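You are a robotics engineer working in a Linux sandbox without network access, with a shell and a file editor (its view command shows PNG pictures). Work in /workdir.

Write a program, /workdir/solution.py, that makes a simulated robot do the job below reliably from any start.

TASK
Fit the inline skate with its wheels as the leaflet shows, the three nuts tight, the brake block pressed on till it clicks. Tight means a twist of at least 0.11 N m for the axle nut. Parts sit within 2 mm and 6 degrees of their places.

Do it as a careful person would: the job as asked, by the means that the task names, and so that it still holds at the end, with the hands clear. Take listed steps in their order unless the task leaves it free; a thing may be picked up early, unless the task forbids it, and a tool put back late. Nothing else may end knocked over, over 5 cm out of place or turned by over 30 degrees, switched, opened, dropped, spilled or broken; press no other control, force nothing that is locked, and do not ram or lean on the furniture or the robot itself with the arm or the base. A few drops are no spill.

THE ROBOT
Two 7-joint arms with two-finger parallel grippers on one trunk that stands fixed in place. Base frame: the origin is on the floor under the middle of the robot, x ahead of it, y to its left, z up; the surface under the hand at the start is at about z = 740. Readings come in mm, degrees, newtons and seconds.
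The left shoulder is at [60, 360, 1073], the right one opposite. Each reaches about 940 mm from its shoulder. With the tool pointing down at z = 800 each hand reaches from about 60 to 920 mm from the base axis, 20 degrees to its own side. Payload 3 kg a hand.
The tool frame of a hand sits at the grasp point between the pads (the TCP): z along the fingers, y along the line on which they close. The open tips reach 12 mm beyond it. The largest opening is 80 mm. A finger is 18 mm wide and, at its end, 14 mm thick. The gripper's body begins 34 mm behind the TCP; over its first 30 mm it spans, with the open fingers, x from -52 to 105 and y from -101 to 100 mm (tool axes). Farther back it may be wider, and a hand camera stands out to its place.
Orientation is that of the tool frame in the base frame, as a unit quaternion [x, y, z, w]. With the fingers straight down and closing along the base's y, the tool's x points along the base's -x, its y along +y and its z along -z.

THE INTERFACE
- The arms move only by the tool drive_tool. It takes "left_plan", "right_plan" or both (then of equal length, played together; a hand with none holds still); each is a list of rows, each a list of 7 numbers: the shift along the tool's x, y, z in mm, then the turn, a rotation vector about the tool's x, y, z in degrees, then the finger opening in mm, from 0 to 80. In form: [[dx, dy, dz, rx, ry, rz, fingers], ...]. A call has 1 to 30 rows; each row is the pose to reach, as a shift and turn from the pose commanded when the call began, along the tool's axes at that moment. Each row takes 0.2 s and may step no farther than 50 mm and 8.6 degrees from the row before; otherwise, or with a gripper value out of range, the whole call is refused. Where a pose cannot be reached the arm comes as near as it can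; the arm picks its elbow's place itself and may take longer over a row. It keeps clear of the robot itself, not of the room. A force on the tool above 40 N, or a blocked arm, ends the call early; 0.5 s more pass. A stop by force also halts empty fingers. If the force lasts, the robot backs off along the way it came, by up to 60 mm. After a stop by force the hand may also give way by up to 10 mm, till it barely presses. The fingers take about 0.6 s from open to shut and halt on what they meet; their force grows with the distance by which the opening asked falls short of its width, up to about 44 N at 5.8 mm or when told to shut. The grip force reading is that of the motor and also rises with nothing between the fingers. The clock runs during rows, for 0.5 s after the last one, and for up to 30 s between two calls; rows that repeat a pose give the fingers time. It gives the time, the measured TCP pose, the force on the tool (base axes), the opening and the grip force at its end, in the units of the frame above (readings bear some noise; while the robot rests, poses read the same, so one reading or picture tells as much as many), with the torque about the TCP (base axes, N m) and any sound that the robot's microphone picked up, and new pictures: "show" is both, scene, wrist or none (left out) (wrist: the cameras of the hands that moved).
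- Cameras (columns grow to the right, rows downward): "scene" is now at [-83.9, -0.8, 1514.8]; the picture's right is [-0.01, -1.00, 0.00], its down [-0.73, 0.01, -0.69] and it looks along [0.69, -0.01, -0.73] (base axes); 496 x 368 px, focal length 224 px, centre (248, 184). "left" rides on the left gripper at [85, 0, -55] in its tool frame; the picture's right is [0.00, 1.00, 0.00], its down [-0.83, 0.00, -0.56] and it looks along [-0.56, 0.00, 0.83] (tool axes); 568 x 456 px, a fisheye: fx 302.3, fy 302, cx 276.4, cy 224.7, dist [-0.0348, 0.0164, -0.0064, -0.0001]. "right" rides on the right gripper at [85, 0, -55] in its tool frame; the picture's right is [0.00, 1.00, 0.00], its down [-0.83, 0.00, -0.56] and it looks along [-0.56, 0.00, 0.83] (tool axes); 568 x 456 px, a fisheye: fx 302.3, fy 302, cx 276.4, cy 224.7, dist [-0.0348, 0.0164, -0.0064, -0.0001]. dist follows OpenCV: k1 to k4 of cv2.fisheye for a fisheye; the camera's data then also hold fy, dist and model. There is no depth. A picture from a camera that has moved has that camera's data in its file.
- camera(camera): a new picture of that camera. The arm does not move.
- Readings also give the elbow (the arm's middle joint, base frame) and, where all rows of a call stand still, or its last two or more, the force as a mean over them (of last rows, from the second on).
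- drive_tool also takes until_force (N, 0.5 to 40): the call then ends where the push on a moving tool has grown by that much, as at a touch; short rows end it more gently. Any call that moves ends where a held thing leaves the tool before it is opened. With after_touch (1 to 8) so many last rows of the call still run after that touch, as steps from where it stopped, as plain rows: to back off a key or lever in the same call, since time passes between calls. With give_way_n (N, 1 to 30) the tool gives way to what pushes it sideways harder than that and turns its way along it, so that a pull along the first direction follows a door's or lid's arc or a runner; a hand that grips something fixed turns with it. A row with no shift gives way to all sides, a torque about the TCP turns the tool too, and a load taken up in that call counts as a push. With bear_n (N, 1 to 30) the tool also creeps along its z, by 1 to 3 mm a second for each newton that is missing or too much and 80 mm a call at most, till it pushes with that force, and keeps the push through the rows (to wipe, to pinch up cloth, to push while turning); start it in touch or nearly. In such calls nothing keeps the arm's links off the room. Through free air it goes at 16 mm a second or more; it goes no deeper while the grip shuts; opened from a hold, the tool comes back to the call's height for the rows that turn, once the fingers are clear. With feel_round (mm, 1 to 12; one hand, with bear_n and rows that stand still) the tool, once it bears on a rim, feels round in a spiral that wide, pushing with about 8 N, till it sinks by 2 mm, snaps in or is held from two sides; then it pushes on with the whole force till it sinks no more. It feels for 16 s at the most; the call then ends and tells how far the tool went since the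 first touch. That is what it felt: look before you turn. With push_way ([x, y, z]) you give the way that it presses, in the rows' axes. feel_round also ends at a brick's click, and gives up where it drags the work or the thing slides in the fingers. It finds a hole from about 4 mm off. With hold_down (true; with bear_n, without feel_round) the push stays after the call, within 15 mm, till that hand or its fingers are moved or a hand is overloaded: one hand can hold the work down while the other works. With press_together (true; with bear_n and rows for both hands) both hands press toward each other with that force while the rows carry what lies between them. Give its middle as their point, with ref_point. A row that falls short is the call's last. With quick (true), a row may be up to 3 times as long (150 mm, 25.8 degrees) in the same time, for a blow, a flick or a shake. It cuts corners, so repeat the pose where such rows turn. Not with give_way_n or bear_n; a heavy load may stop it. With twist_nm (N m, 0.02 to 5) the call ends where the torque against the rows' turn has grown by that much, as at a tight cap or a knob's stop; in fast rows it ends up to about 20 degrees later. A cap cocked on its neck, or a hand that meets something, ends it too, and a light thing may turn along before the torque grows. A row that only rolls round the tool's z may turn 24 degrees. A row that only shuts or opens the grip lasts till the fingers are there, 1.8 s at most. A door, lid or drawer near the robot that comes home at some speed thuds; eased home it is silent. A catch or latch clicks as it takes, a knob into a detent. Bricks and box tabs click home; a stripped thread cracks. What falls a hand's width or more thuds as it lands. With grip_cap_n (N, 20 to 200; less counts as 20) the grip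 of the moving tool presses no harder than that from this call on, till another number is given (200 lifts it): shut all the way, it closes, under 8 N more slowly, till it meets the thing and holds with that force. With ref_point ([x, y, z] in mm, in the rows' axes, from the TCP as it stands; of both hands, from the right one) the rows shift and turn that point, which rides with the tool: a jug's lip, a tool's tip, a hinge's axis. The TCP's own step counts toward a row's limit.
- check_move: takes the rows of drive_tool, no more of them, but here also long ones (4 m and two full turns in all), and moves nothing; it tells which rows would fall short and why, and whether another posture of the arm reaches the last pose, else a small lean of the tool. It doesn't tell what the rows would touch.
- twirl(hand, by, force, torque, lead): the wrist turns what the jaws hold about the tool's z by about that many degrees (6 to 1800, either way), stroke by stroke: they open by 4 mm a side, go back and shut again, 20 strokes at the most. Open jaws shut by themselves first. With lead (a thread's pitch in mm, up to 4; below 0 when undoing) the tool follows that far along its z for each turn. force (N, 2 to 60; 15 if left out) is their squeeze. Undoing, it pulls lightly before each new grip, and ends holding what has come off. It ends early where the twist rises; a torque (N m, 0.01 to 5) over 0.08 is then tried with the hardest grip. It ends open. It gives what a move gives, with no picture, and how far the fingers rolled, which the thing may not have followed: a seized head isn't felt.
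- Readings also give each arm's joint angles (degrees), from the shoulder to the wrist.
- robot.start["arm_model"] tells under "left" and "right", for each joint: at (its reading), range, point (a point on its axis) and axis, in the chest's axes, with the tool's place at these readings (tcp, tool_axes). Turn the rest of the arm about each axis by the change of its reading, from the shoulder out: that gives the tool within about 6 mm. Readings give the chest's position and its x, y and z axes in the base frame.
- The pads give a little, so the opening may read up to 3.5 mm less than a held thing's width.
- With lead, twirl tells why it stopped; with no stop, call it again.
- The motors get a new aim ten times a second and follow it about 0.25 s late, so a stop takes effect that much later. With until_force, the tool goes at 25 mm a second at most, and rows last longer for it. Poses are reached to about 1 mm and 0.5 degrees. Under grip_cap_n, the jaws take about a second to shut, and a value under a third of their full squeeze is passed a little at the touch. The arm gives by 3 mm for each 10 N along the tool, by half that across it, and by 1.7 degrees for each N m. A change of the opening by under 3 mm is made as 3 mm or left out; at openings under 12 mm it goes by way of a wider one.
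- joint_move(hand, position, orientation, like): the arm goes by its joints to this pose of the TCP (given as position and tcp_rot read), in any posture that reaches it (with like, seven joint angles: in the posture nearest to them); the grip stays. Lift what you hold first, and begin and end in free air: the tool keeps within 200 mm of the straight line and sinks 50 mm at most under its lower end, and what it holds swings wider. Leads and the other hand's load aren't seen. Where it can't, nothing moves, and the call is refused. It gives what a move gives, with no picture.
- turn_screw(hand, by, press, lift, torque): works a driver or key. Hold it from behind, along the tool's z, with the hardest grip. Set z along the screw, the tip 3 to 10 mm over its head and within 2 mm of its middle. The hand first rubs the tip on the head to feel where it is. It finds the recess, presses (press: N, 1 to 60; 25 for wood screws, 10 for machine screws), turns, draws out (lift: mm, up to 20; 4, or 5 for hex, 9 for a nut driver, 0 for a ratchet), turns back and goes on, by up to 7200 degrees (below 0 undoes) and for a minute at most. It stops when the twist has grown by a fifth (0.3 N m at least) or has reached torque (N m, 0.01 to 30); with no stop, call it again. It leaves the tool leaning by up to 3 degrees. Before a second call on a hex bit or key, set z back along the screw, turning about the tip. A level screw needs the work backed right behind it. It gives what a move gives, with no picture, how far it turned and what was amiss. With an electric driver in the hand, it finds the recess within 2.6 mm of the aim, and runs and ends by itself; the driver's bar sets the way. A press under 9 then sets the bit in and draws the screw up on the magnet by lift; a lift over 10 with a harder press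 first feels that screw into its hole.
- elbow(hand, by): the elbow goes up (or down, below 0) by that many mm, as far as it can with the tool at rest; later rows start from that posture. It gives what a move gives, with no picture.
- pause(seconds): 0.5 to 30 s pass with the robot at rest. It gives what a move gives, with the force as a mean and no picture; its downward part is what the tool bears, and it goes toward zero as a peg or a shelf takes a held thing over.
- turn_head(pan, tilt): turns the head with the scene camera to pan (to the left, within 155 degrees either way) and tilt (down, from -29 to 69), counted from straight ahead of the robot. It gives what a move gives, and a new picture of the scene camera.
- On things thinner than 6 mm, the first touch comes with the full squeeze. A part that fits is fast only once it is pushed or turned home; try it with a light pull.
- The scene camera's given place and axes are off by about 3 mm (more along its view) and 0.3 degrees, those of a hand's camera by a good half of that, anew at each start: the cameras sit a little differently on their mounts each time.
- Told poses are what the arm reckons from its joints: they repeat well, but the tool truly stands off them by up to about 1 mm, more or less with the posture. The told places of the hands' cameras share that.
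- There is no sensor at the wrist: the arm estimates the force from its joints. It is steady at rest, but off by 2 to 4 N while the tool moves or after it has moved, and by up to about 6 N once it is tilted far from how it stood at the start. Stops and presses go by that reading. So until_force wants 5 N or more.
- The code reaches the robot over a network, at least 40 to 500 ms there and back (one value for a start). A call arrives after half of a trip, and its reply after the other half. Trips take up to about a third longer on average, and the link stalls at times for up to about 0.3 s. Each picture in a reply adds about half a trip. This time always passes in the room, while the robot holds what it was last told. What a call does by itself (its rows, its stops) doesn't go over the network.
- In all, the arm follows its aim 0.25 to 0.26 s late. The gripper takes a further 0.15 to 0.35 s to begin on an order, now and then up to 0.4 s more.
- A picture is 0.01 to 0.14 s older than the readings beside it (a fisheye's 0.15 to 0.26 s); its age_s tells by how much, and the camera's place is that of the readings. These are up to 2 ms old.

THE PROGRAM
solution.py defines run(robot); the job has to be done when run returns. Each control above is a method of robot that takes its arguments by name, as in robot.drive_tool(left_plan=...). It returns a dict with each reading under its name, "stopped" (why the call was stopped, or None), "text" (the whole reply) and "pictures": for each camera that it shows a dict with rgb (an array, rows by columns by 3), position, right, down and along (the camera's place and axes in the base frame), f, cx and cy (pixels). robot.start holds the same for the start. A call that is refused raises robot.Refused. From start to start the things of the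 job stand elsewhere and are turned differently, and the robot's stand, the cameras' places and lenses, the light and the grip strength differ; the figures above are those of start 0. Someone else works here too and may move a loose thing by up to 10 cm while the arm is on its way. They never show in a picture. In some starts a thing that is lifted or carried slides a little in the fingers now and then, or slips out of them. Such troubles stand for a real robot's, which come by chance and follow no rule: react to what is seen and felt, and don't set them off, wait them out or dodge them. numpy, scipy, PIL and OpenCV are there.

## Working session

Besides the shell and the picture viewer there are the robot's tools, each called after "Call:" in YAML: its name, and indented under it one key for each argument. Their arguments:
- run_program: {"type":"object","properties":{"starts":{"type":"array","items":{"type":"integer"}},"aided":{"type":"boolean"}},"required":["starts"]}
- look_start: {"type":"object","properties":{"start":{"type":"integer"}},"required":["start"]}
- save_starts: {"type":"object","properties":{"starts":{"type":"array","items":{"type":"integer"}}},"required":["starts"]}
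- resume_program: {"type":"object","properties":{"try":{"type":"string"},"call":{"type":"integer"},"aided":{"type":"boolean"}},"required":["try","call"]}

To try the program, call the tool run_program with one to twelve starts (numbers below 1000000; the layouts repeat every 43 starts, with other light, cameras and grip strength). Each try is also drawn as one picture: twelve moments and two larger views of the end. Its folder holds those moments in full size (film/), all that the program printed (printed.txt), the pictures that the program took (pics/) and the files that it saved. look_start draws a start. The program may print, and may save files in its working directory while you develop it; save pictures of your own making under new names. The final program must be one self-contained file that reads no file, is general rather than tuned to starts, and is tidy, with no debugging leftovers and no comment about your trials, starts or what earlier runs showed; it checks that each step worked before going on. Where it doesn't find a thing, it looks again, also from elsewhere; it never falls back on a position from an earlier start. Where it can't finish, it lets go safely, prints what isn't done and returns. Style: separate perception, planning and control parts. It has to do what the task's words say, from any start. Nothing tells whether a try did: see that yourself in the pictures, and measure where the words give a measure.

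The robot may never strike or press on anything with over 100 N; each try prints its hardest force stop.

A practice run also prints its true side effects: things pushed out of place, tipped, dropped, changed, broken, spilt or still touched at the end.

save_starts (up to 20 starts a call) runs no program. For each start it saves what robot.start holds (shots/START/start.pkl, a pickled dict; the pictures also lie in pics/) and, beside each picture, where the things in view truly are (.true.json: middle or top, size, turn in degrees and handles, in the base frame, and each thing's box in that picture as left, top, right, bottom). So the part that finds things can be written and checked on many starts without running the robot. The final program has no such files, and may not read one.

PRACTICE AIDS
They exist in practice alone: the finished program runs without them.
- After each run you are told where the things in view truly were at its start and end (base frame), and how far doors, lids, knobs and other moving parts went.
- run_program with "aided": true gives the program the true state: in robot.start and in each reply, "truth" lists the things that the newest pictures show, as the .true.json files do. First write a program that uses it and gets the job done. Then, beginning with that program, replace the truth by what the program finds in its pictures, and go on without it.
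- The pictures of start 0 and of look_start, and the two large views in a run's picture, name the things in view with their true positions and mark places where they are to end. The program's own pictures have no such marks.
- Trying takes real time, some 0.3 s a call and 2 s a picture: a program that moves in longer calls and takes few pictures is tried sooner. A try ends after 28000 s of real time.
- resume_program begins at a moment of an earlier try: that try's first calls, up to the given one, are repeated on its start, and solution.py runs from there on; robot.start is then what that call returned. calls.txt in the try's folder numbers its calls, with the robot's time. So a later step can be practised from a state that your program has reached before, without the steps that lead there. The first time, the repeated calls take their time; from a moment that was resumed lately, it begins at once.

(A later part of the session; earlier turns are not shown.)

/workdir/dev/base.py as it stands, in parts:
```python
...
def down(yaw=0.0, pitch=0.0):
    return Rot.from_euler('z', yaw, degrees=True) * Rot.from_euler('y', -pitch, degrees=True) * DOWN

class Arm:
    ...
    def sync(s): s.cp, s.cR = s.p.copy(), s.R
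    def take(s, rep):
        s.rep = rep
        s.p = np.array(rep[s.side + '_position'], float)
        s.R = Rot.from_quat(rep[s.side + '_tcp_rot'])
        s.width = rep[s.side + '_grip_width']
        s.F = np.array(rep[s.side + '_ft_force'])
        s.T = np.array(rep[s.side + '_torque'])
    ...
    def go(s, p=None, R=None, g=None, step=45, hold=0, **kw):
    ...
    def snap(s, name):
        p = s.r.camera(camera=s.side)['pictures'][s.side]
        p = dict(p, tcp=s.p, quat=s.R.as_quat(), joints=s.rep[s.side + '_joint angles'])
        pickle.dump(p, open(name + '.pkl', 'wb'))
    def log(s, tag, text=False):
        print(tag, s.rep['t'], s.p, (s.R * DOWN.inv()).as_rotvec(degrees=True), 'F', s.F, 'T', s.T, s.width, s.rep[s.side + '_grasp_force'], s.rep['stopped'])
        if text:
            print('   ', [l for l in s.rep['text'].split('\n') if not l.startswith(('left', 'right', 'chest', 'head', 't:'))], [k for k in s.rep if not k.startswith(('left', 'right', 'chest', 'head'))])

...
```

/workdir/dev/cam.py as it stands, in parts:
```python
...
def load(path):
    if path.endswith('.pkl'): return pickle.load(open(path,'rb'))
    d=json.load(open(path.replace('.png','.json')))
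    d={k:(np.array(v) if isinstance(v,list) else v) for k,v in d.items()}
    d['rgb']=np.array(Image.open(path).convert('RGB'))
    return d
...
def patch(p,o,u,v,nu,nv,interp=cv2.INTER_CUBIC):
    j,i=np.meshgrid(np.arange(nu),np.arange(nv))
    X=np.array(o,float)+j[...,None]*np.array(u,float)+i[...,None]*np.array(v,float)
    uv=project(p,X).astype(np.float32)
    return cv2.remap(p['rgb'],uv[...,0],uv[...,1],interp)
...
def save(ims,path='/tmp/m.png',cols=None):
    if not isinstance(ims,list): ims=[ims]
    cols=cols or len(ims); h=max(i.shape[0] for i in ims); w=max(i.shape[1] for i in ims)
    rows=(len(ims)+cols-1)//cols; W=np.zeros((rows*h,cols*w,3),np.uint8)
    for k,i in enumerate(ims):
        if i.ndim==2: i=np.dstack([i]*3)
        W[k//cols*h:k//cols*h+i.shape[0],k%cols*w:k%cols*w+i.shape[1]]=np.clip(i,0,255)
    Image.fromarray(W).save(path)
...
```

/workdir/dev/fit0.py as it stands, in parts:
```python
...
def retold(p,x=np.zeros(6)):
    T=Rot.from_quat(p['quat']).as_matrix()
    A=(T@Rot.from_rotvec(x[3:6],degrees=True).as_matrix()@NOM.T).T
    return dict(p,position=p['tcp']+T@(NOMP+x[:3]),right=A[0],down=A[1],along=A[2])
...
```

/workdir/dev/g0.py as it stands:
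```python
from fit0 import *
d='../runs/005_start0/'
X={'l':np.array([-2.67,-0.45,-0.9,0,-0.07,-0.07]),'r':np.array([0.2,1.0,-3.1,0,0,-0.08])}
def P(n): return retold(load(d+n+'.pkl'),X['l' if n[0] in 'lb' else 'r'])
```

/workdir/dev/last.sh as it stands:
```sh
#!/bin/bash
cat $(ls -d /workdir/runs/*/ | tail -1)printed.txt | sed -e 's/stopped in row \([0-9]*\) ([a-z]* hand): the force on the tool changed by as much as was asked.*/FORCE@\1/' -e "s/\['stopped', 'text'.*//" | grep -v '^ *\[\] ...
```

```bash
cd /workdir; bash dev/last.sh | cut -c1-900; cd dev; python -c "
from cam import *
save([load('../runs/017_start0/'+n+'.pkl')['rgb'][::-1,::-1] for n in ['b1','b2','b3','blift','babove','btouch','bin','bafter','bafter2']],cols=3)"
```

```text
pregrip 577.6 [ 706.9 -424.5  779.6] [-0.23  0.11  0.11] F [-1.8  0.3  2. ] T [ 0.06 -0.17  0.08] 50.3 0.1 None
grip 579.6 [ 706.9 -424.4  779.8] [-0.23  0.11  0.11] F [-1.9  0.3  2.3] T [ 0.07 -0.14  0.08] 28.1 43.6 None
lifted 581.8 [ 708.2 -423.9  899.8] [-0.11  0.23  0.11] F [-1.2  0.7 -1.5] T [ 0.04 -0.12 -0.18] 28.1 44.0 None
[([708.0, -424.0, 885.0], 0)]
over 585.4 [593.7 138.5 899. ] [-0.23  0.11  0.11] F [-0.5  0.7 -0.1] T [-0.1   0.   -0.08] 28.1 44.2 None
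above 591.7 [593.7 138.1 841.2] [-0.11  0.11  0.11] F [-0.1  1.4  1.2] T [ 0.07  0.06 -0.19] 32.6 43.9 None
touch 593.1 [593.4 138.  834.3] [-0.23  0.23  0.11] F [-0.7  0.1  0.7] T [ 0.06  0.04 -0.06] 32.6 43.6 FORCE@3
{'stopped': "FORCE@3
[([593.0, 138.0, 819.0], 1)]
bear 596.1 [594.2 138.4 833.9] [-0.11  0.    0.11] F [-1.6 -2.3  8.8] T [-0.03  0.13 -0.03] 32.6 43.7 None
{'stopped': None, 't': 596.1, 'stops so far': '1, the hardest at 65 N'}
[([594.0, 138.0, 819.0], 3)]
bear 598.7 [594.3 138.1 827. ] [ 0.11 -0.46  0.11] F [-1.2  0.  15.9] T [-0.09 -0.05 -0.12] 32.6 44.0 None
{'stopped': None, 't': 598.7, 'stops so far': '1, the hardest at 65 N'}
[([593.0, 138.0, 812.0], 8)]
bear 601.3 [593.8 138.1 825.2] [ 0.11 -0.8   0.23] F [-3.  -1.1 26.6] T [-0.15 -0.06 -0.09] 32.6 43.7 None
{'stopped': None, 't': 601.3, 'stops so far': '1, the hardest at 65 N'}
[([593.0, 138.0, 810.0], 6)]
open 603.6 [593.5 138.5 824.7] [ 0.11 -0.8   0.23] F [-1.6  2.1  1.3] T [-0.01 -0.08 -0.05] 42.2 0.1 None
[([592.0, 137.0, 804.0], 1)]
touch 609.3 [594.6 138.9 829.5] [-0.46  0.69  0.11] F [-0.7  0.2  2.5] T [ 0.03  0.03 -0.06] 0.0 33.8 FORCE@4
{'stopped': "FORCE@4
bear 611.7 [594.  138.7 827.9] [0.   0.46 0.11] F [-1.7 -1.2 28.9] T [-0.04  0.13 -0.03] 0.0 33.6 None
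{'stopped': None, 't': 611.7, 'heard': 'snap', 'stops so far': '1, the hardest at 65 N'}
[([592.0, 137.0, 803.0], 1)]
[850, 138, 860] 0 [ 0.  0. -1.] {'stopped': None, 'text': 'right hand would fall short: row 1 (row 1: the arm is stretched; short by 155.0 mm and 0.0 degrees; no clear posture reaches the last pose from here)', 'right hand would fall short': 'row 1 (row 1: the arm is stretched; short by 155.0 mm and 0.0 degrees; no clear posture reaches the last pose from here)', 'truth': [{'name': 'skate wheel', 'centre': [596.0, 79.0, 802.0], 'size': [60.0, 60.0, 23.0], 'yaw': 179.0, 'tilt': 1, 'foot_top_z': [790.0, 815.0]}, {'name': 'axle washer', 'centre': [597.0, -1.0, 820.0], 'size': [18.0, 18.0, 2.0], 'yaw': -87.0, 'tilt': 1, 'foot_top_z': [818.0, 821.0]}, {'name': 'skate wheel', 'centre': [597.0, 0.0, 802.0], 'size': [60.0, 60.0, 23.0], 'yaw': -91.0, 'tilt': 1, 'foot_top_z': [790.0, 815.0]}, {'name': 'axle washer', 'centre': [597.0, -80.0, 820.0], 'size': [18.0, 18.0, 2.0], 'yaw': -95.0, 'tilt': 
[850, 138, 860] 10 [ 0.17  0.   -0.98] {'stopped': None, 'text': 'right hand would fall short: row 1 (row 1: the arm is stretched; short by 138.0 mm and 5.0 degrees; no clear posture reaches the last pose from here)', 'right hand would fall short': 'row 1 (row 1: the arm is stretched; short by 138.0 mm and 5.0 degrees; no clear posture reaches the last pose from here)', 'truth': [{'name': 'skate wheel', 'centre': [596.0, 79.0, 802.0], 'size': [60.0, 60.0, 23.0], 'yaw': 179.0, 'tilt': 1, 'foot_top_z': [790.0, 815.0]}, {'name': 'axle washer', 'centre': [597.0, -1.0, 820.0], 'size': [18.0, 18.0, 2.0], 'yaw': -87.0, 'tilt': 1, 'foot_top_z': [818.0, 821.0]}, {'name': 'skate wheel', 'centre': [597.0, 0.0, 802.0], 'size': [60.0, 60.0, 23.0], 'yaw': -91.0, 'tilt': 1, 'foot_top_z':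 [790.0, 815.0]}, {'name': 'axle washer', 'centre': [597.0, -80.0, 820.0], 'size': [18.0, 18.0, 2.0], 'yaw': -95.0, '
[850, 138, 860] 20 [ 0.34  0.   -0.94] {'stopped': None, 'text': 'right hand would fall short: row 1 (row 1: the arm is stretched; short by 116.0 mm and 9.0 degrees; no clear posture reaches the last pose from here)', 'right hand would fall short': 'row 1 (row 1: the arm is stretched; short by 116.0 mm and 9.0 degrees; no clear posture reaches the last pose from here)', 'truth': [{'name': 'skate wheel', 'centre': [596.0, 79.0, 802.0], 'size': [60.0, 60.0, 23.0], 'yaw': 179.0, 'tilt': 1, 'foot_top_z': [790.0, 815.0]}, {'name': 'axle washer', 'centre': [597.0, -1.0, 820.0], 'size': [18.0, 18.0, 2.0], 'yaw': -87.0, 'tilt': 1, 'foot_top_z': [818.0, 821.0]}, {'name': 'skate wheel', 'centre': [597.0, 0.0, 802.0], 'size': [60.0, 60.0, 23.0], 'yaw': -91.0, 'tilt': 1, 'foot_top_z': [790.0, 815.0]}, {'name': 'axle washer', 'centre': [597.0, -80.0, 820.0], 'size': [18.0, 18.0, 2.0], 'yaw': -95.0, '
[870, 138, 860] 0 [ 0.  0. -1.] {'stopped': None, 'text': 'right hand would fall short: row 1 (row 1: the arm is stretched; short by 175.0 mm and 0.0 degrees; no clear posture reaches the last pose from here)', 'right hand would fall short': 'row 1 (row 1: the arm is stretched; short by 175.0 mm and 0.0 degrees; no clear posture reaches the last pose from here)', 'truth': [{'name': 'skate wheel', 'centre': [596.0, 79.0, 802.0], 'size': [60.0, 60.0, 23.0], 'yaw': 179.0, 'tilt': 1, 'foot_top_z': [790.0, 815.0]}, {'name': 'axle washer', 'centre': [597.0, -1.0, 820.0], 'size': [18.0, 18.0, 2.0], 'yaw': -87.0, 'tilt': 1, 'foot_top_z': [818.0, 821.0]}, {'name': 'skate wheel', 'centre': [597.0, 0.0, 802.0], 'size': [60.0, 60.0, 23.0], 'yaw': -91.0, 'tilt': 1, 'foot_top_z': [790.0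, 815.0]}, {'name': 'axle washer', 'centre': [597.0, -80.0, 820.0], 'size': [18.0, 18.0, 2.0], 'yaw': -95.0, 'tilt': 
[870, 138, 860] 10 [ 0.17  0.   -0.98] {'stopped': None, 'text': 'right hand would fall short: row 1 (row 1: the arm is stretched; short by 160.0 mm and 6.0 degrees; no clear posture reaches the last pose from here)', 'right hand would fall short': 'row 1 (row 1: the arm is stretched; short by 160.0 mm and 6.0 degrees; no clear posture reaches the last pose from here)', 'truth': [{'name': 'skate wheel', 'centre': [596.0, 79.0, 802.0], 'size': [60.0, 60.0, 23.0], 'yaw': 179.0, 'tilt': 1, 'foot_top_z': [790.0, 815.0]}, {'name': 'axle washer', 'centre': [597.0, -1.0, 820.0], 'size': [18.0, 18.0, 2.0], 'yaw': -87.0, 'tilt': 1, 'foot_top_z': [818.0, 821.0]}, {'name': 'skate wheel', 'centre': [597.0, 0.0, 802.0], 'size': [60.0, 60.0, 23.0], 'yaw': -91.0, 'tilt': 1, 'foot_top_z': [790.0, 815.0]}, {'name': 'axle washer', 'centre': [597.0, -80.0, 820.0], 'size': [18.0, 18.0, 2.0], 'yaw': -95.0, '
[870, 138, 860] 20 [ 0.34  0.   -0.94] {'stopped': None, 'text': 'right hand would fall short: row 1 (row 1: the arm is stretched; short by 140.0 mm and 10.0 degrees; no clear posture reaches the last pose from here)', 'right hand would fall short': 'row 1 (row 1: the arm is stretched; short by 140.0 mm and 10.0 degrees; no clear posture reaches the last pose from here)', 'truth': [{'name': 'skate wheel', 'centre': [596.0, 79.0, 802.0], 'size': [60.0, 60.0, 23.0], 'yaw': 179.0, 'tilt': 1, 'foot_top_z': [790.0, 815.0]}, {'name': 'axle washer', 'centre': [597.0, -1.0, 820.0], 'size': [18.0, 18.0, 2.0], 'yaw': -87.0, 'tilt': 1, 'foot_top_z': [818.0, 821.0]}, {'name': 'skate wheel', 'centre': [597.0, 0.0, 802.0], 'size': [60.0, 60.0, 23.0], 'yaw': -91.0, 'tilt': 1, 'foot_top_z':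 [790.0, 815.0]}, {'name': 'axle washer', 'centre': [597.0, -80.0, 820.0], 'size': [18.0, 18.0, 2.0], 'yaw': -95.0,
[740, 138, 840] 0 [ 0.  0. -1.] {'stopped': None, 'text': 'right hand would fall short: row 1 (row 1: the arm is stretched; short by 45.0 mm and 0.0 degrees; no clear posture reaches the last pose from here)', 'right hand would fall short': 'row 1 (row 1: the arm is stretched; short by 45.0 mm and 0.0 degrees; no clear posture reaches the last pose from here)', 'truth': [{'name': 'skate wheel', 'centre': [596.0, 79.0, 802.0], 'size': [60.0, 60.0, 23.0], 'yaw': 179.0, 'tilt': 1, 'foot_top_z': [790.0, 815.0]}, {'name': 'axle washer', 'centre': [597.0, -1.0, 820.0], 'size': [18.0, 18.0, 2.0], 'yaw': -87.0, 'tilt': 1, 'foot_top_z': [818.0, 821.0]}, {'name': 'skate wheel', 'centre': [597.0, 0.0, 802.0], 'size': [60.0, 60.0, 23.0], 'yaw': -91.0, 'tilt': 1, 'foot_top_z': [790.0, 815.0]}, {'name': 'axle washer', 'centre': [597.0, -80.0, 820.0], 'size': [18.0, 18.0, 2.0], 'yaw': -95.0, 'tilt': 1,
[740, 138, 840] 10 [ 0.17  0.   -0.98] {'stopped': None, 'text': 'right hand would fall short: row 1 (row 1: the arm is stretched; short by 13.0 mm and 1.0 degrees; no clear posture reaches the last pose from here; it does with the tool turned by [21.0, -21.0, 4.0] degrees about the base axes)', 'right hand would fall short': 'row 1 (row 1: the arm is stretched; short by 13.0 mm and 1.0 degrees; no clear posture reaches the last pose from here; it does with the tool turned by [21.0, -21.0, 4.0] degrees about the base axes)', 'truth': [{'name': 'skate wheel', 'centre': [596.0, 79.0, 802.0], 'size': [60.0, 60.0, 23.0], 'yaw': 179.0, 'tilt': 1, 'foot_top_z': [790.0, 815.0]}, {'name': 'axle washer', 'centre': [597.0, -1.0, 820.0], 'size': [18.0, 18.0, 2.0], 'yaw': -87.0, 'tilt':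 1, 'foot_top_z': [818.0, 821.0]}, {'name': 'skate wheel', 'centre': [597.0, 0.0, 802.0], 'size': [60.0, 60.0, 23.0
[740, 138, 840] 20 [ 0.34  0.   -0.94] {'stopped': None, 'text': 'every row is in reach', 'every row is in reach': '', 'truth': [{'name': 'skate wheel', 'centre': [596.0, 79.0, 802.0], 'size': [60.0, 60.0, 23.0], 'yaw': 179.0, 'tilt': 1, 'foot_top_z': [790.0, 815.0]}, {'name': 'axle washer', 'centre': [597.0, -1.0, 820.0], 'size': [18.0, 18.0, 2.0], 'yaw': -87.0, 'tilt': 1, 'foot_top_z': [818.0, 821.0]}, {'name': 'skate wheel', 'centre': [597.0, 0.0, 802.0], 'size': [60.0, 60.0, 23.0], 'yaw': -91.0, 'tilt': 1, 'foot_top_z': [790.0, 815.0]}, {'name': 'axle washer', 'centre': [597.0, -80.0, 820.0], 'size': [18.0, 18.0, 2.0], 'yaw': -95.0, 'tilt': 1, 'foot_top_z': [818.0, 821.0]}, {'name': 'skate wheel', 'centre': [596.0, -81.0, 802.0], 'size': [60.0, 60.0, 23.0], 'yaw': -126.0, 'tilt': 1, 'foot_top_z': [790.0, 815.0]}, {'name': 'axle washer', 'centre': [597.0, 79.0, 820.0], 'size': [18.0, 
```

View /tmp/m.png

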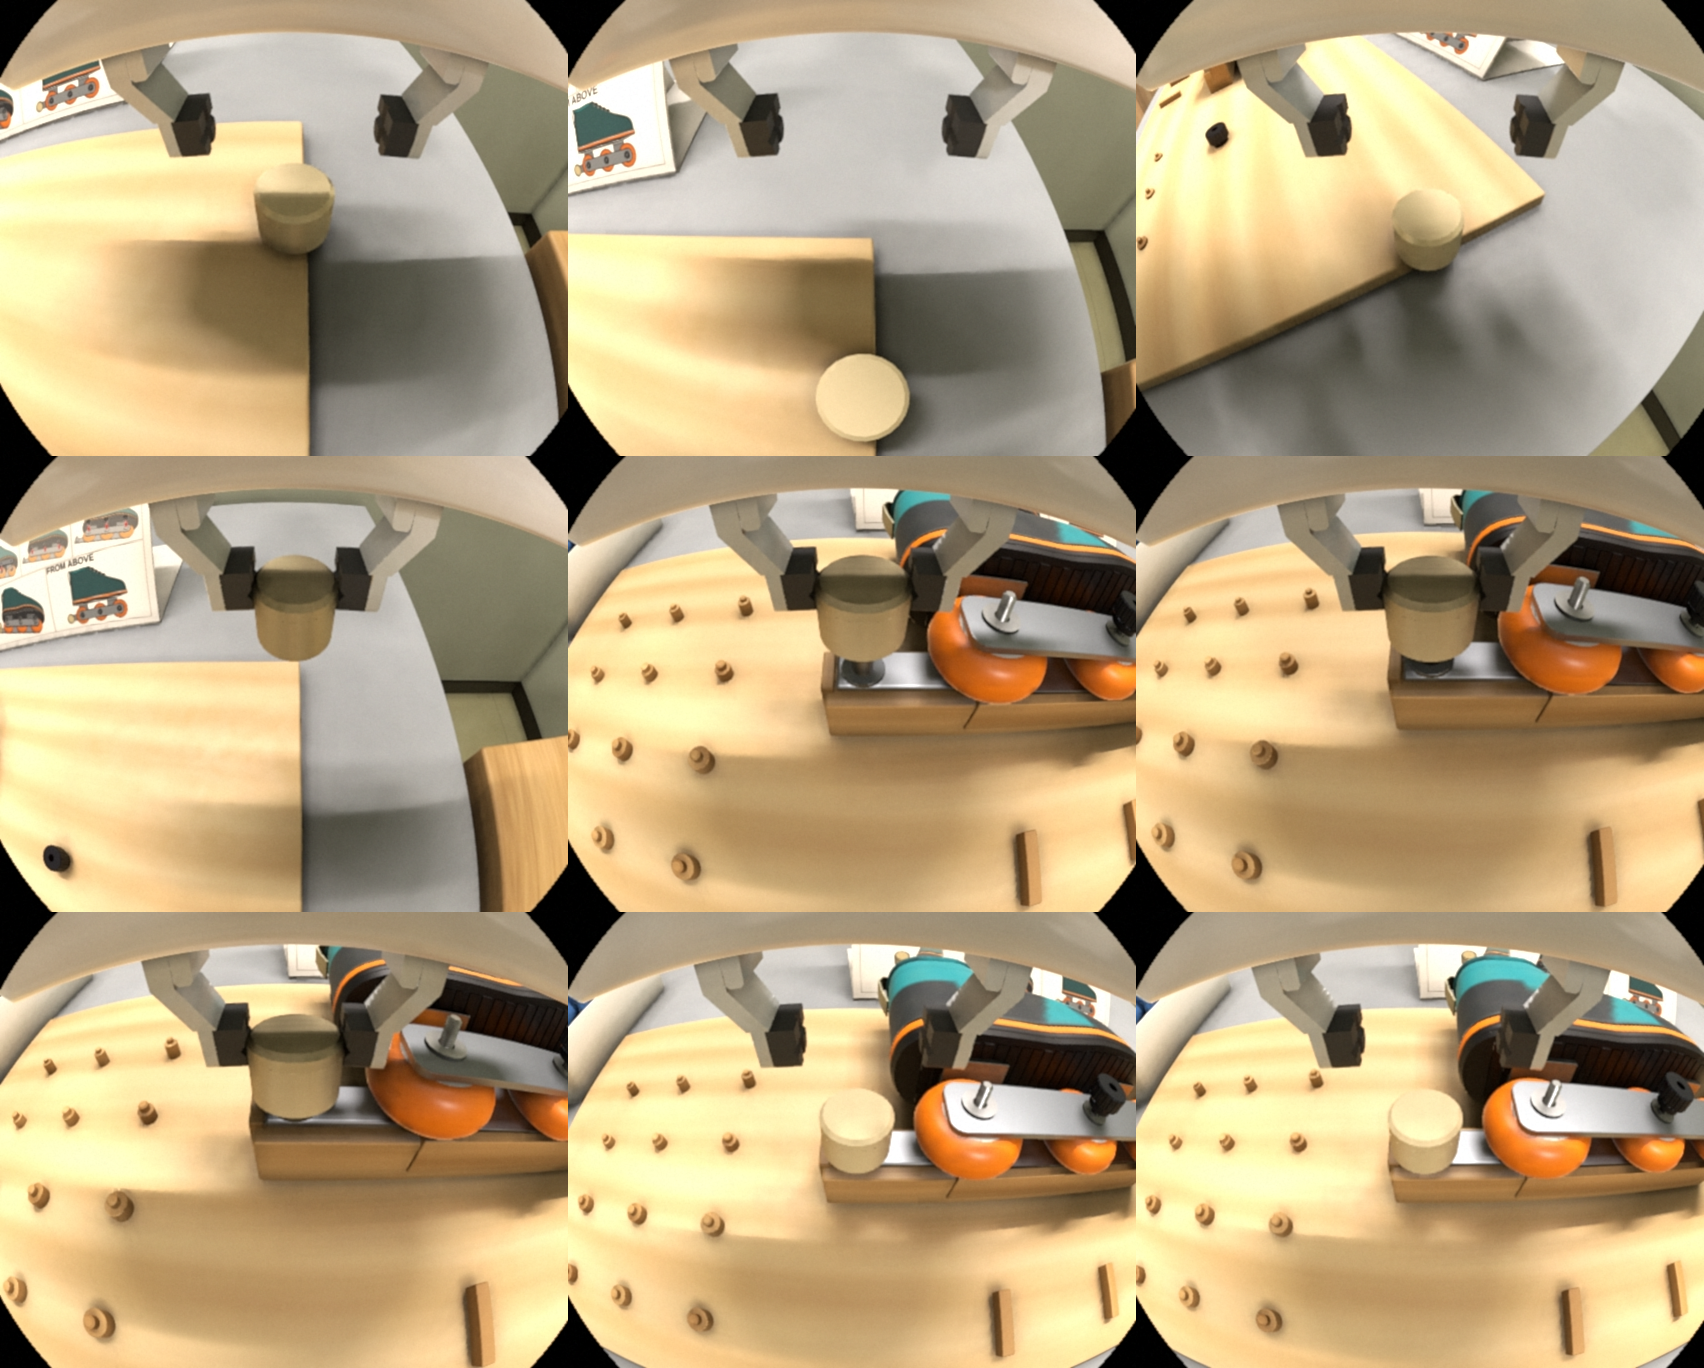

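```bash
cd /workdir/dev; python - <<'EOF'
import json,glob,numpy as np,pickle
np.set_printoptions(suppress=True,precision=1,linewidth=200)
s=pickle.load(open('../shots/0/start.pkl','rb'))
for j in s['arm_model']['right']['joints'] if isinstance(s['arm_model']['right'],dict) and 'joints' in s['arm_model']['right'] else [s['arm_model']['right']]: print(j)
print({k:v for k,v in s['arm_model']['right'].items() if k!='joints'})
for n in range(20):
    T={}
    for m in (n,n+43):
      for f in glob.glob(f'../shots/{m}/pics/*.true.json'):
        d=json.load(open(f)); d=d if isinstance(d,list) else d.get('things',d)
        for t in d:
            c=t.get('centre') or t.get('middle')
            if c: T[(t['name'],tuple(round(v/5) for v in c))]=t
    g=lambda nm:[t for k,t in T.items() if k[0]==nm]
    P=np.array(g('frame plate')[0]['centre'][:2]) if g('frame plate') else np.array(g('skate parts board')[0]['centre'][:2])-[125,0]
    dr=lambda c:int(np.hypot(c[0]-60,c[1]+360)); dl=lambda c:int(np.hypot(c[0]-60,c[1]-360))
    lf=g('inline skate leaflet')
    print(n,P,'Lfront',dl(P+[100,-90]),'Rrear',dr(P+[100,70]),'Rstud',dr(P+[97,128]),'W',[dr(t['centre']) for t in g('skate wheel')],'N',[dr(t['centre']) for t in g('axle nut')],'B',[dr(t['centre']) for t in g('brake block')],'leaf',[(np.array(t['centre'][:2])-P,t['yaw']) for t in lf][:1])
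EOF
```

```text
{'at': [12.94, 13.51, 4.46, 100.31, -1.14, 66.18, 17.72], 'range': [[-164.0, 164.0], [-99.0, 99.0], [-164.0, 164.0], [6.0, 174.0], [-164.0, 164.0], [-33.0, 179.0], [-209.0, 119.0]], 'point': [[60.0, -360.0, 0.0], [60.0, -360.0, 0.0], [132.0, -343.5, 307.3], [208.5, -319.3, 288.0], [575.3, -203.7, 208.7], [575.3, -203.7, 208.7], [659.2, -176.8, 101.7]], 'axis': [[0.0, 0.0, 1.0], [-0.224, 0.9746, 0.0], [0.2277, 0.0523, 0.9723], [-0.297, 0.9547, 0.0182], [0.8716, 0.2788, -0.4032], [-0.3047, 0.9525, 0.0], [0.0007, 0.0002, -1.0]], 'slides': [False, False, False, False, False, False, False], 'tcp': [659.3, -176.8, 1.7], 'tool_axes': [[-1.0, -0.0004, -0.0007], [-0.0004, 1.0, 0.0002], [0.0007, 0.0002, -1.0]]}
{'at': [12.94, 13.51, 4.46, 100.31, -1.14, 66.18, 17.72], 'range': [[-164.0, 164.0], [-99.0, 99.0], [-164.0, 164.0], [6.0, 174.0], [-164.0, 164.0], [-33.0, 179.0], [-209.0, 119.0]], 'point': [[60.0, -360.0, 0.0], [60.0, -360.0, 0.0], [132.0, -343.5, 307.3], [208.5, -319.3, 288.0], [575.3, -203.7, 208.7], [575.3, -203.7, 208.7], [659.2, -176.8, 101.7]], 'axis': [[0.0, 0.0, 1.0], [-0.224, 0.9746, 0.0], [0.2277, 0.0523, 0.9723], [-0.297, 0.9547, 0.0182], [0.8716, 0.2788, -0.4032], [-0.3047, 0.9525, 0.0], [0.0007, 0.0002, -1.0]], 'slides': [False, False, False, False, False, False, False], 'tcp': [659.3, -176.8, 1.7], 'tool_axes': [[-1.0, -0.0004, -0.0007], [-0.0004, 1.0, 0.0002], [0.0007, 0.0002, -1.0]]}
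0 [495.  10.] Lfront 692 Rrear 692 Rstud 728 W [682, 668, 550] N [] B [] leaf []
1 [495.  10.] Lfront 692 Rrear 692 Rstud 728 W [436, 531, 488] N [] B [] leaf []
2 [ 545. -140.] Lfront 830 Rrear 652 Rstud 678 W [627, 671, 748] N [] B [] leaf []
3 [595. -40.] Lfront 802 Rrear 745 Rstud 774 W [649, 734, 621] N [] B [] leaf []
4 [495. -40.] Lfront 725 Rrear 662 Rstud 695 W [386, 695, 657] N [] B [] leaf []
5 [595.  10.] Lfront 772 Rrear 772 Rstud 804 W [512, 744, 644] N [] B [] leaf []
6 [545.  10.] Lfront 732 Rrear 732 Rstud 765 W [728, 726, 623] N [] B [] leaf []
7 [645. -40.] Lfront 842 Rrear 788 Rstud 815 W [718, 758, 748] N [] B [] leaf []
8 [495. -90.] Lfront 760 Rrear 633 Rstud 664 W [717, 622, 482] N [] B [] leaf []
9 [495.  10.] Lfront 692 Rrear 692 Rstud 728 W [579, 479, 560] N [] B [] leaf []
10 [595. -90.] Lfront 833 Rrear 720 Rstud 746 W [816, 785, 634] N [] B [] leaf []
11 [495. -90.] Lfront 760 Rrear 633 Rstud 664 W [720, 508, 547] N [] B [] leaf []
12 [495. -40.] Lfront 725 Rrear 662 Rstud 695 W [690, 516, 605] N [] B [] leaf []
13 [595.  10.] Lfront 772 Rrear 772 Rstud 804 W [807, 724, 601] N [] B [] leaf []
14 [ 495. -140.] Lfront 796 Rrear 608 Rstud 635 W [429, 644, 610] N [] B [] leaf []
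15 [545. -40.] Lfront 763 Rrear 703 Rstud 734 W [757, 563, 484] N [] B [] leaf []
16 [495. -40.] Lfront 725 Rrear 662 Rstud 695 W [715, 665, 607] N [] B [] leaf []
17 [495. -40.] Lfront 725 Rrear 662 Rstud 695 W [606, 694, 513] N [] B [] leaf []
18 [545.  10.] Lfront 732 Rrear 732 Rstud 765 W [733, 718, 584] N [] B [] leaf []
19 [495. -90.] Lfront 760 Rrear 633 Rstud 664 W [438, 577, 605] N [] B [] leaf []
```

```bash
cd /workdir; cat dev/base.py > solution.py; cat >> solution.py <<'EOF'

def extra(rep):
    return {k: (v[:60] if isinstance(v, str) else v) for k, v in rep.items() if not k.startswith(('left', 'right', 'chest', 'head', 'text', 'truth', 'pictures', 'stops'))}
def nut(robot):
    return [(t['centre'], t['tilt'], t['yaw']) for t in robot.camera(camera='right').get('truth', []) if t['name'] == 'axle nut' and t['centre'][2] > 800]
def roll(a, y0, y1, g, dz=0, **kw):
    n = int(np.ceil(abs(y1 - y0) / 22)); p = a.cp.copy(); a.g = g
    rows = [[0, 0, dz * k / n, 0, 0, -(y1 - y0) * k / n, g] for k in range(1, n + 1)]
    a.take(a.r.drive_tool(right_plan=rows, **kw)); a.cp = p - [0, 0, dz]; a.cR = down(y1)
    if a.rep['stopped']: a.sync()
def run(robot):
    L, R = Arm(robot, 'left'), Arm(robot, 'right')
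    R.go([597.3, -0.4, 842], down(), g=31)
    y0, y1 = 180, -60
    roll(R, 0, y0, 31); R.log('back'); print(R.rep['right_joint angles'])
    for i in range(9):
        R.go(g=19); R.log('shut')
        roll(R, y0, y1, 19, 0.6, twist_nm=0.15); R.log('turned'); print(extra(R.rep))
        stop = R.rep['stopped']
        R.go(g=31)
        print(nut(robot))
        if stop: break
        roll(R, y1, y0, 31)
    print(R.rep['right_joint angles'])
    q7 = R.rep['right_joint angles'][6]
    roll(R, 36 - q7, 60, 31); R.sync(); R.go([597.3, -0.4, 839], down(60))
    for tq in (0.15, 0.25, 0.4, 0.6, 0.9):
        R.take(robot.twirl(hand='right', by=240, force=15, torque=tq, lead=1.0)); R.sync(); R.log(f'twirl {tq}'); print(extra(R.rep), nut(robot))
    R.go(R.cp + [0, 0, 60]); R.go(R=down())
    R.go([560, -100, 950], g=22)
    L.go([560, 120, 900], down(-90), g=80); L.snap('side0')
    R.go(R=down(90)); L.snap('side1')
    L.go([560, 200, 1000], down(-90, 20)); L.snap('side2')
    R.go(R=down(0)); L.snap('side3'); R.log('r')
    L.go([560, 100, 950], down(-90, 50)); L.snap('side4')
    R.go(R=down(90)); L.snap('side5'); R.log('r')
EOF
```

```text
(no output)
```

Call:
resume_program:
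  try: "runs/015_start0"
  call: 407
  aided: true

```text
start 0: the program ran to its end; ended at 733 s after 53 calls; force stops 0; side effects: none; picture: runs/018_start0/film.png
truly, at the start (base frame, mm): wheel bearing middle [495.0, 225.0, 763.0], turned -90.0 degrees; wheel bearing middle [555.0, 225.0, 763.0], turned -90.0 degrees; bearing spacer middle [615.0, 225.0, 765.0], turned -90.0 degrees; skate wheel middle [726.0, -209.0, 764.0], turned 179.0 degrees; axle washer middle [675.0, 225.0, 765.0], turned -90.0 degrees; wheel bearing middle [495.0, 290.0, 763.0], turned -90.0 degrees; wheel bearing middle [555.0, 290.0, 763.0], turned -90.0 degrees; bearing spacer middle [615.0, 290.0, 765.0], turned -90.0 degrees; skate wheel middle [725.0, -290.0, 764.0], turned -90.0 degrees; axle washer middle [675.0, 290.0, 765.0], turned -90.0 degrees; wheel bearing middle [495.0, 355.0, 763.0], turned -90.0 degrees; wheel bearing middle [555.0, 355.0, 763.0], turned -90.0 degrees; bearing spacer middle [615.0, 355.0, 765.0], turned -90.0 degrees; skate wheel middle [610.0, -358.0, 764.0], turned -125.0 degrees; axle washer middle [675.0, 355.0, 765.0], turned -90.0 degrees; frame plate middle [495.0, 10.0, 764.0], turned -90.0 degrees
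truly, at the end (base frame, mm): skate wheel middle [598.0, 79.0, 802.0], turned 179.0 degrees; axle washer middle [597.0, -1.0, 819.0], turned -88.0 degrees; skate wheel middle [597.0, 0.0, 802.0], turned -91.0 degrees; axle washer middle [596.0, -81.0, 820.0], turned -95.0 degrees; skate wheel middle [596.0, -81.0, 802.0], turned -127.0 degrees; axle washer middle [598.0, 79.0, 819.0], turned -90.0 degrees; frame plate middle [597.0, -1.0, 817.0], turned -90.0 degrees; axle nut middle [470.0, -311.0, 760.0], turned -97.0 degrees; axle nut middle [597.0, -1.0, 829.0], turned -74.0 degrees; axle nut middle [596.0, -243.0, 760.0], turned 64.0 degrees; brake block middle [707.0, -424.0, 764.0], turned -40.0 degrees; inline skate middle [671.0, 15.0, 799.0], turned -90.0 degrees; skate parts board middle [621.0, 10.0, 764.0], turned -90.0 degrees; inline skate leaflet middle [937.0, -60.0, 873.0], turned -86.0 degrees; slipper stand board middle [670.0, 30.0, 540.0], turned -90.0 degrees
 F [-0.5  0.5  0.3] T [ 0.05  0.02 -0.13] 21.5 17.1 None
turned 584.3 [597.6  -0.9 840.4] [ -0.12   0.24 -60.  ] F [-0.8  0.4  0. ] T [-0.09  0.14 -0.15] 21.1 16.8 None
{'stopped': None, 't': 584.3}
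[([597.0, -1.0, 831.0], 1, 21.0)]
shut 590.0 [597.4  -0.3 839.9] [   0.18   -0.36 -179.77] F [-1.   0.   1.2] T [ 0.13 -0.13 -0.11] 21.5 17.0 None
turned 592.8 [597.7  -0.4 839.6] [ -0.24  -0.12 -59.84] F [-0.4 -0.6 -0.6] T [ 0.04  0.14 -0.18] 21.5 17.1 None
{'stopped': None, 't': 592.8}
[([597.0, -1.0, 831.0], 1, 143.0)]
shut 598.6 [597.8  -0.7 839.8] [  -0.54   -0.36 -179.88] F [-1.1  0.2 -1. ] T [-0.03 -0.05 -0.27] 20.7 17.6 None
turned 599.9 [597.7  -0.6 839.6] [  0.15   0.59 137.91] F [-0.5 -1.2  0.9] T [ 0.05 -0.09 -0.15] 20.7 16.8 stopped in row 3 (right hand): the torque grew by the amount asked; the commanded pose is now the measured one
{'stopped': 'stopped in row 3 (right hand): the torque grew by the amount', 't': 599.9, 'stopped in row 3 (right hand)': 'the torque grew by the amount asked; the commanded pose is n'}
[([597.0, -1.0, 831.0], 1, 101.0)]
[7.5, 39.1, 28.8, 103.6, -26.0, 44.4, -88.0]
twirl 0.15 622.6 [597.1  -0.4 838.9] [-0.34  0.11  0.11] F [-1.2  1.3  1. ] T [-0.12 -0.06 -0.17] 33.7 0.0 None
{'stopped': None, 't': 622.6, 'fingers rolled': 240.0, 'strokes': 3} [([597.0, -1.0, 830.0], 1, -143.0)]
twirl 0.25 642.0 [596.6  -0.2 838.3] [ -0.6   0.  -59.9] F [-0.7  0.3  0.4] T [ 0.09  0.   -0.14] 32.6 0.1 None
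{'stopped': None, 't': 642.0, 'fingers rolled': 240.0, 'strokes': 3} [([597.0, -1.0, 829.0], 1, -24.0)]
twirl 0.4 674.4 [596.9  -0.4 838.6] [ 0.12  0.46 31.58] F [-1.5  0.3 -0.2] T [-0.01 -0.07 -0.26] 33.3 0.1 the twist at the wrist rose to the torque asked for
{'stopped': 'the twist at the wrist rose to the torque asked for', 't': 674.4, 'fingers rolled': 96.0, 'strokes': 4} [([597.0, 0.0, 829.0], 1, -74.0)]
twirl 0.6 693.2 [596.4   0.1 838.3] [ -0.23   0.35 -28.82] F [-0.9  0.3  1.4] T [ 0.04  0.   -0.13] 33.3 0.0 None
{'stopped': None, 't': 693.2, 'fingers rolled': 240.0, 'strokes': 3} [([597.0, -1.0, 829.0], 1, -74.0)]
twirl 0.9 711.2 [596.3  -0.6 838.2] [ -0.25   0.13 -88.22] F [0.  0.  1.4] T [ 0.11  0.06 -0.06] 33.3 0.0 None
{'stopped': None, 't': 711.2, 'fingers rolled': 240.0, 'strokes': 2} [([597.0, -1.0, 829.0], 1, -74.0)]
r 728.0 [560.7 -99.6 950.2] [ 0.    0.11 -0.23] F [-0.9  0.8 -0.3] T [-0.05 -0.15 -0.18] 22.6 0.1 None
r 732.9 [560.7 -99.8 950. ] [-0.25  0.25 89.84] F [-0.1  0.1  1.3] T [ 0.02  0.1  -0.22] 22.6 0.1 None
```

```bash
cd /workdir; cd dev; python -c "
from cam import *
save([load('../runs/018_start0/'+n+'.pkl')['rgb'][::-1,::-1] for n in ['side0','side1','side2','side3','side4','side5']],cols=3)"
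```

```text
(no output)
```

View /tmp/m.png

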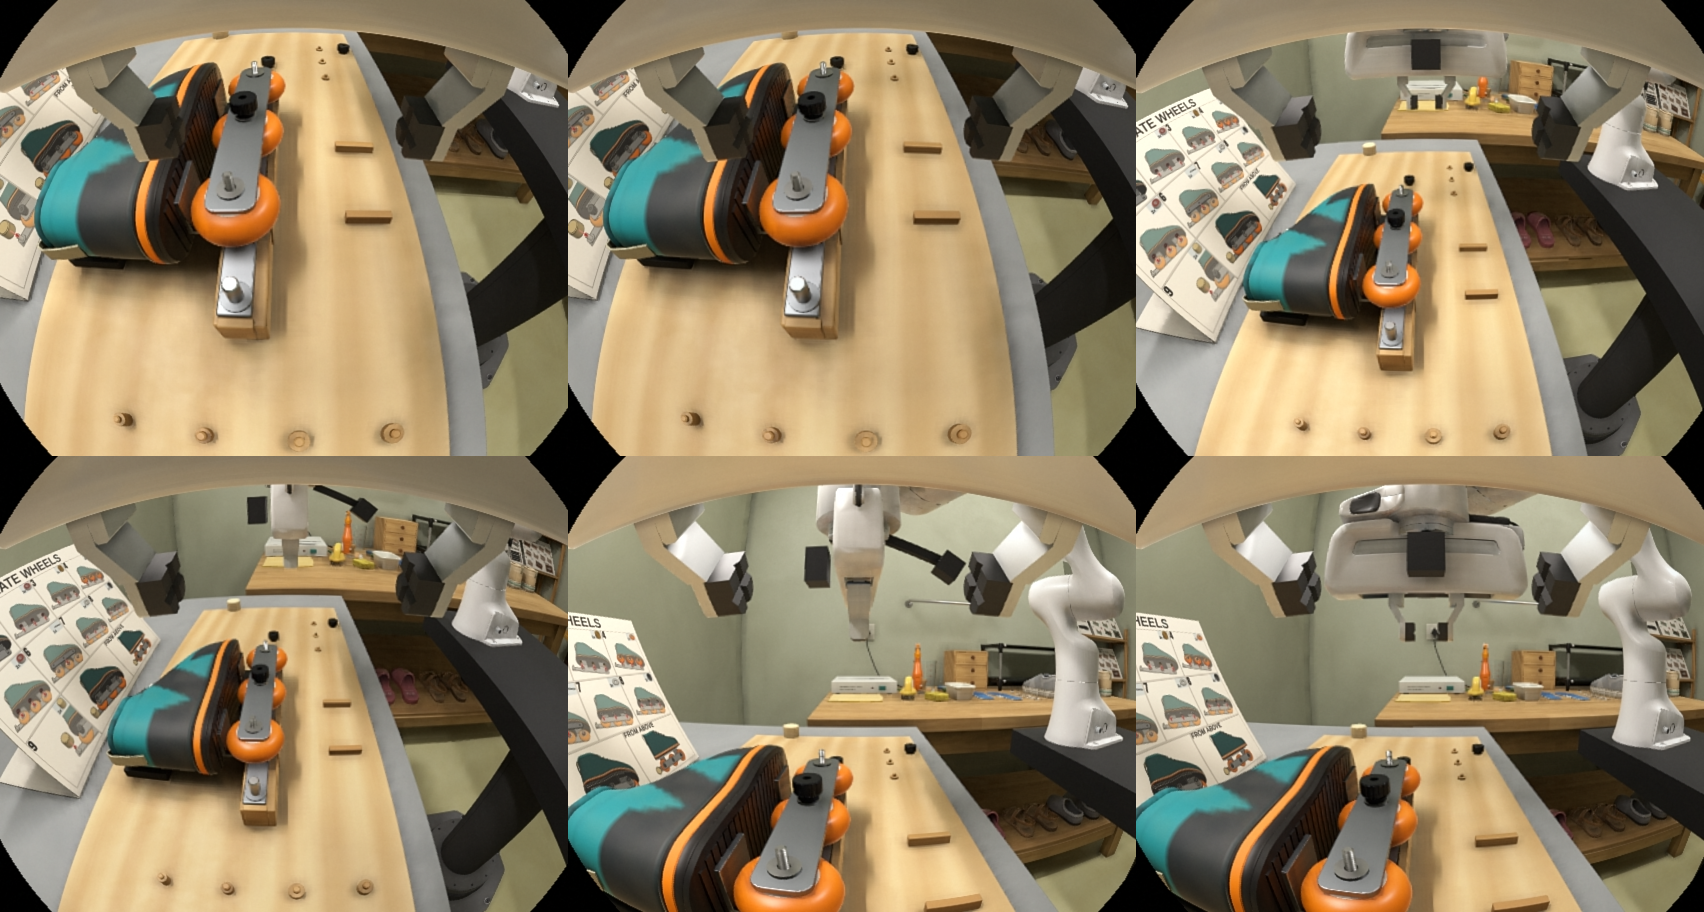

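```bash
cd /workdir/dev; python - <<'EOF'
from g0 import *
ims=[]
for n in ('side4','side5'):
    p=retold(load('../runs/018_start0/'+n+'.pkl'),X['l'])
    s=3; im=patch(p,[560.7+130,-99.7,950+130],[-1/s,0,0],[0,0,-1/s],260*s,160*s).copy()
    for v in range(-120,121,20):
        c=int((130-v)*s); im[::4,c]=(0,255,0); cv2.putText(im,str(v),(c,10),0,0.4,(255,0,255),1)
    for z in range(-20,130,20):
        r=int((130-z)*s); im[r,::4]=(0,255,0); cv2.putText(im,str(z),(0,r),0,0.4,(255,0,255),1)
    ims.append(im)
save(ims)
EOF
```

```text
(no output)
```

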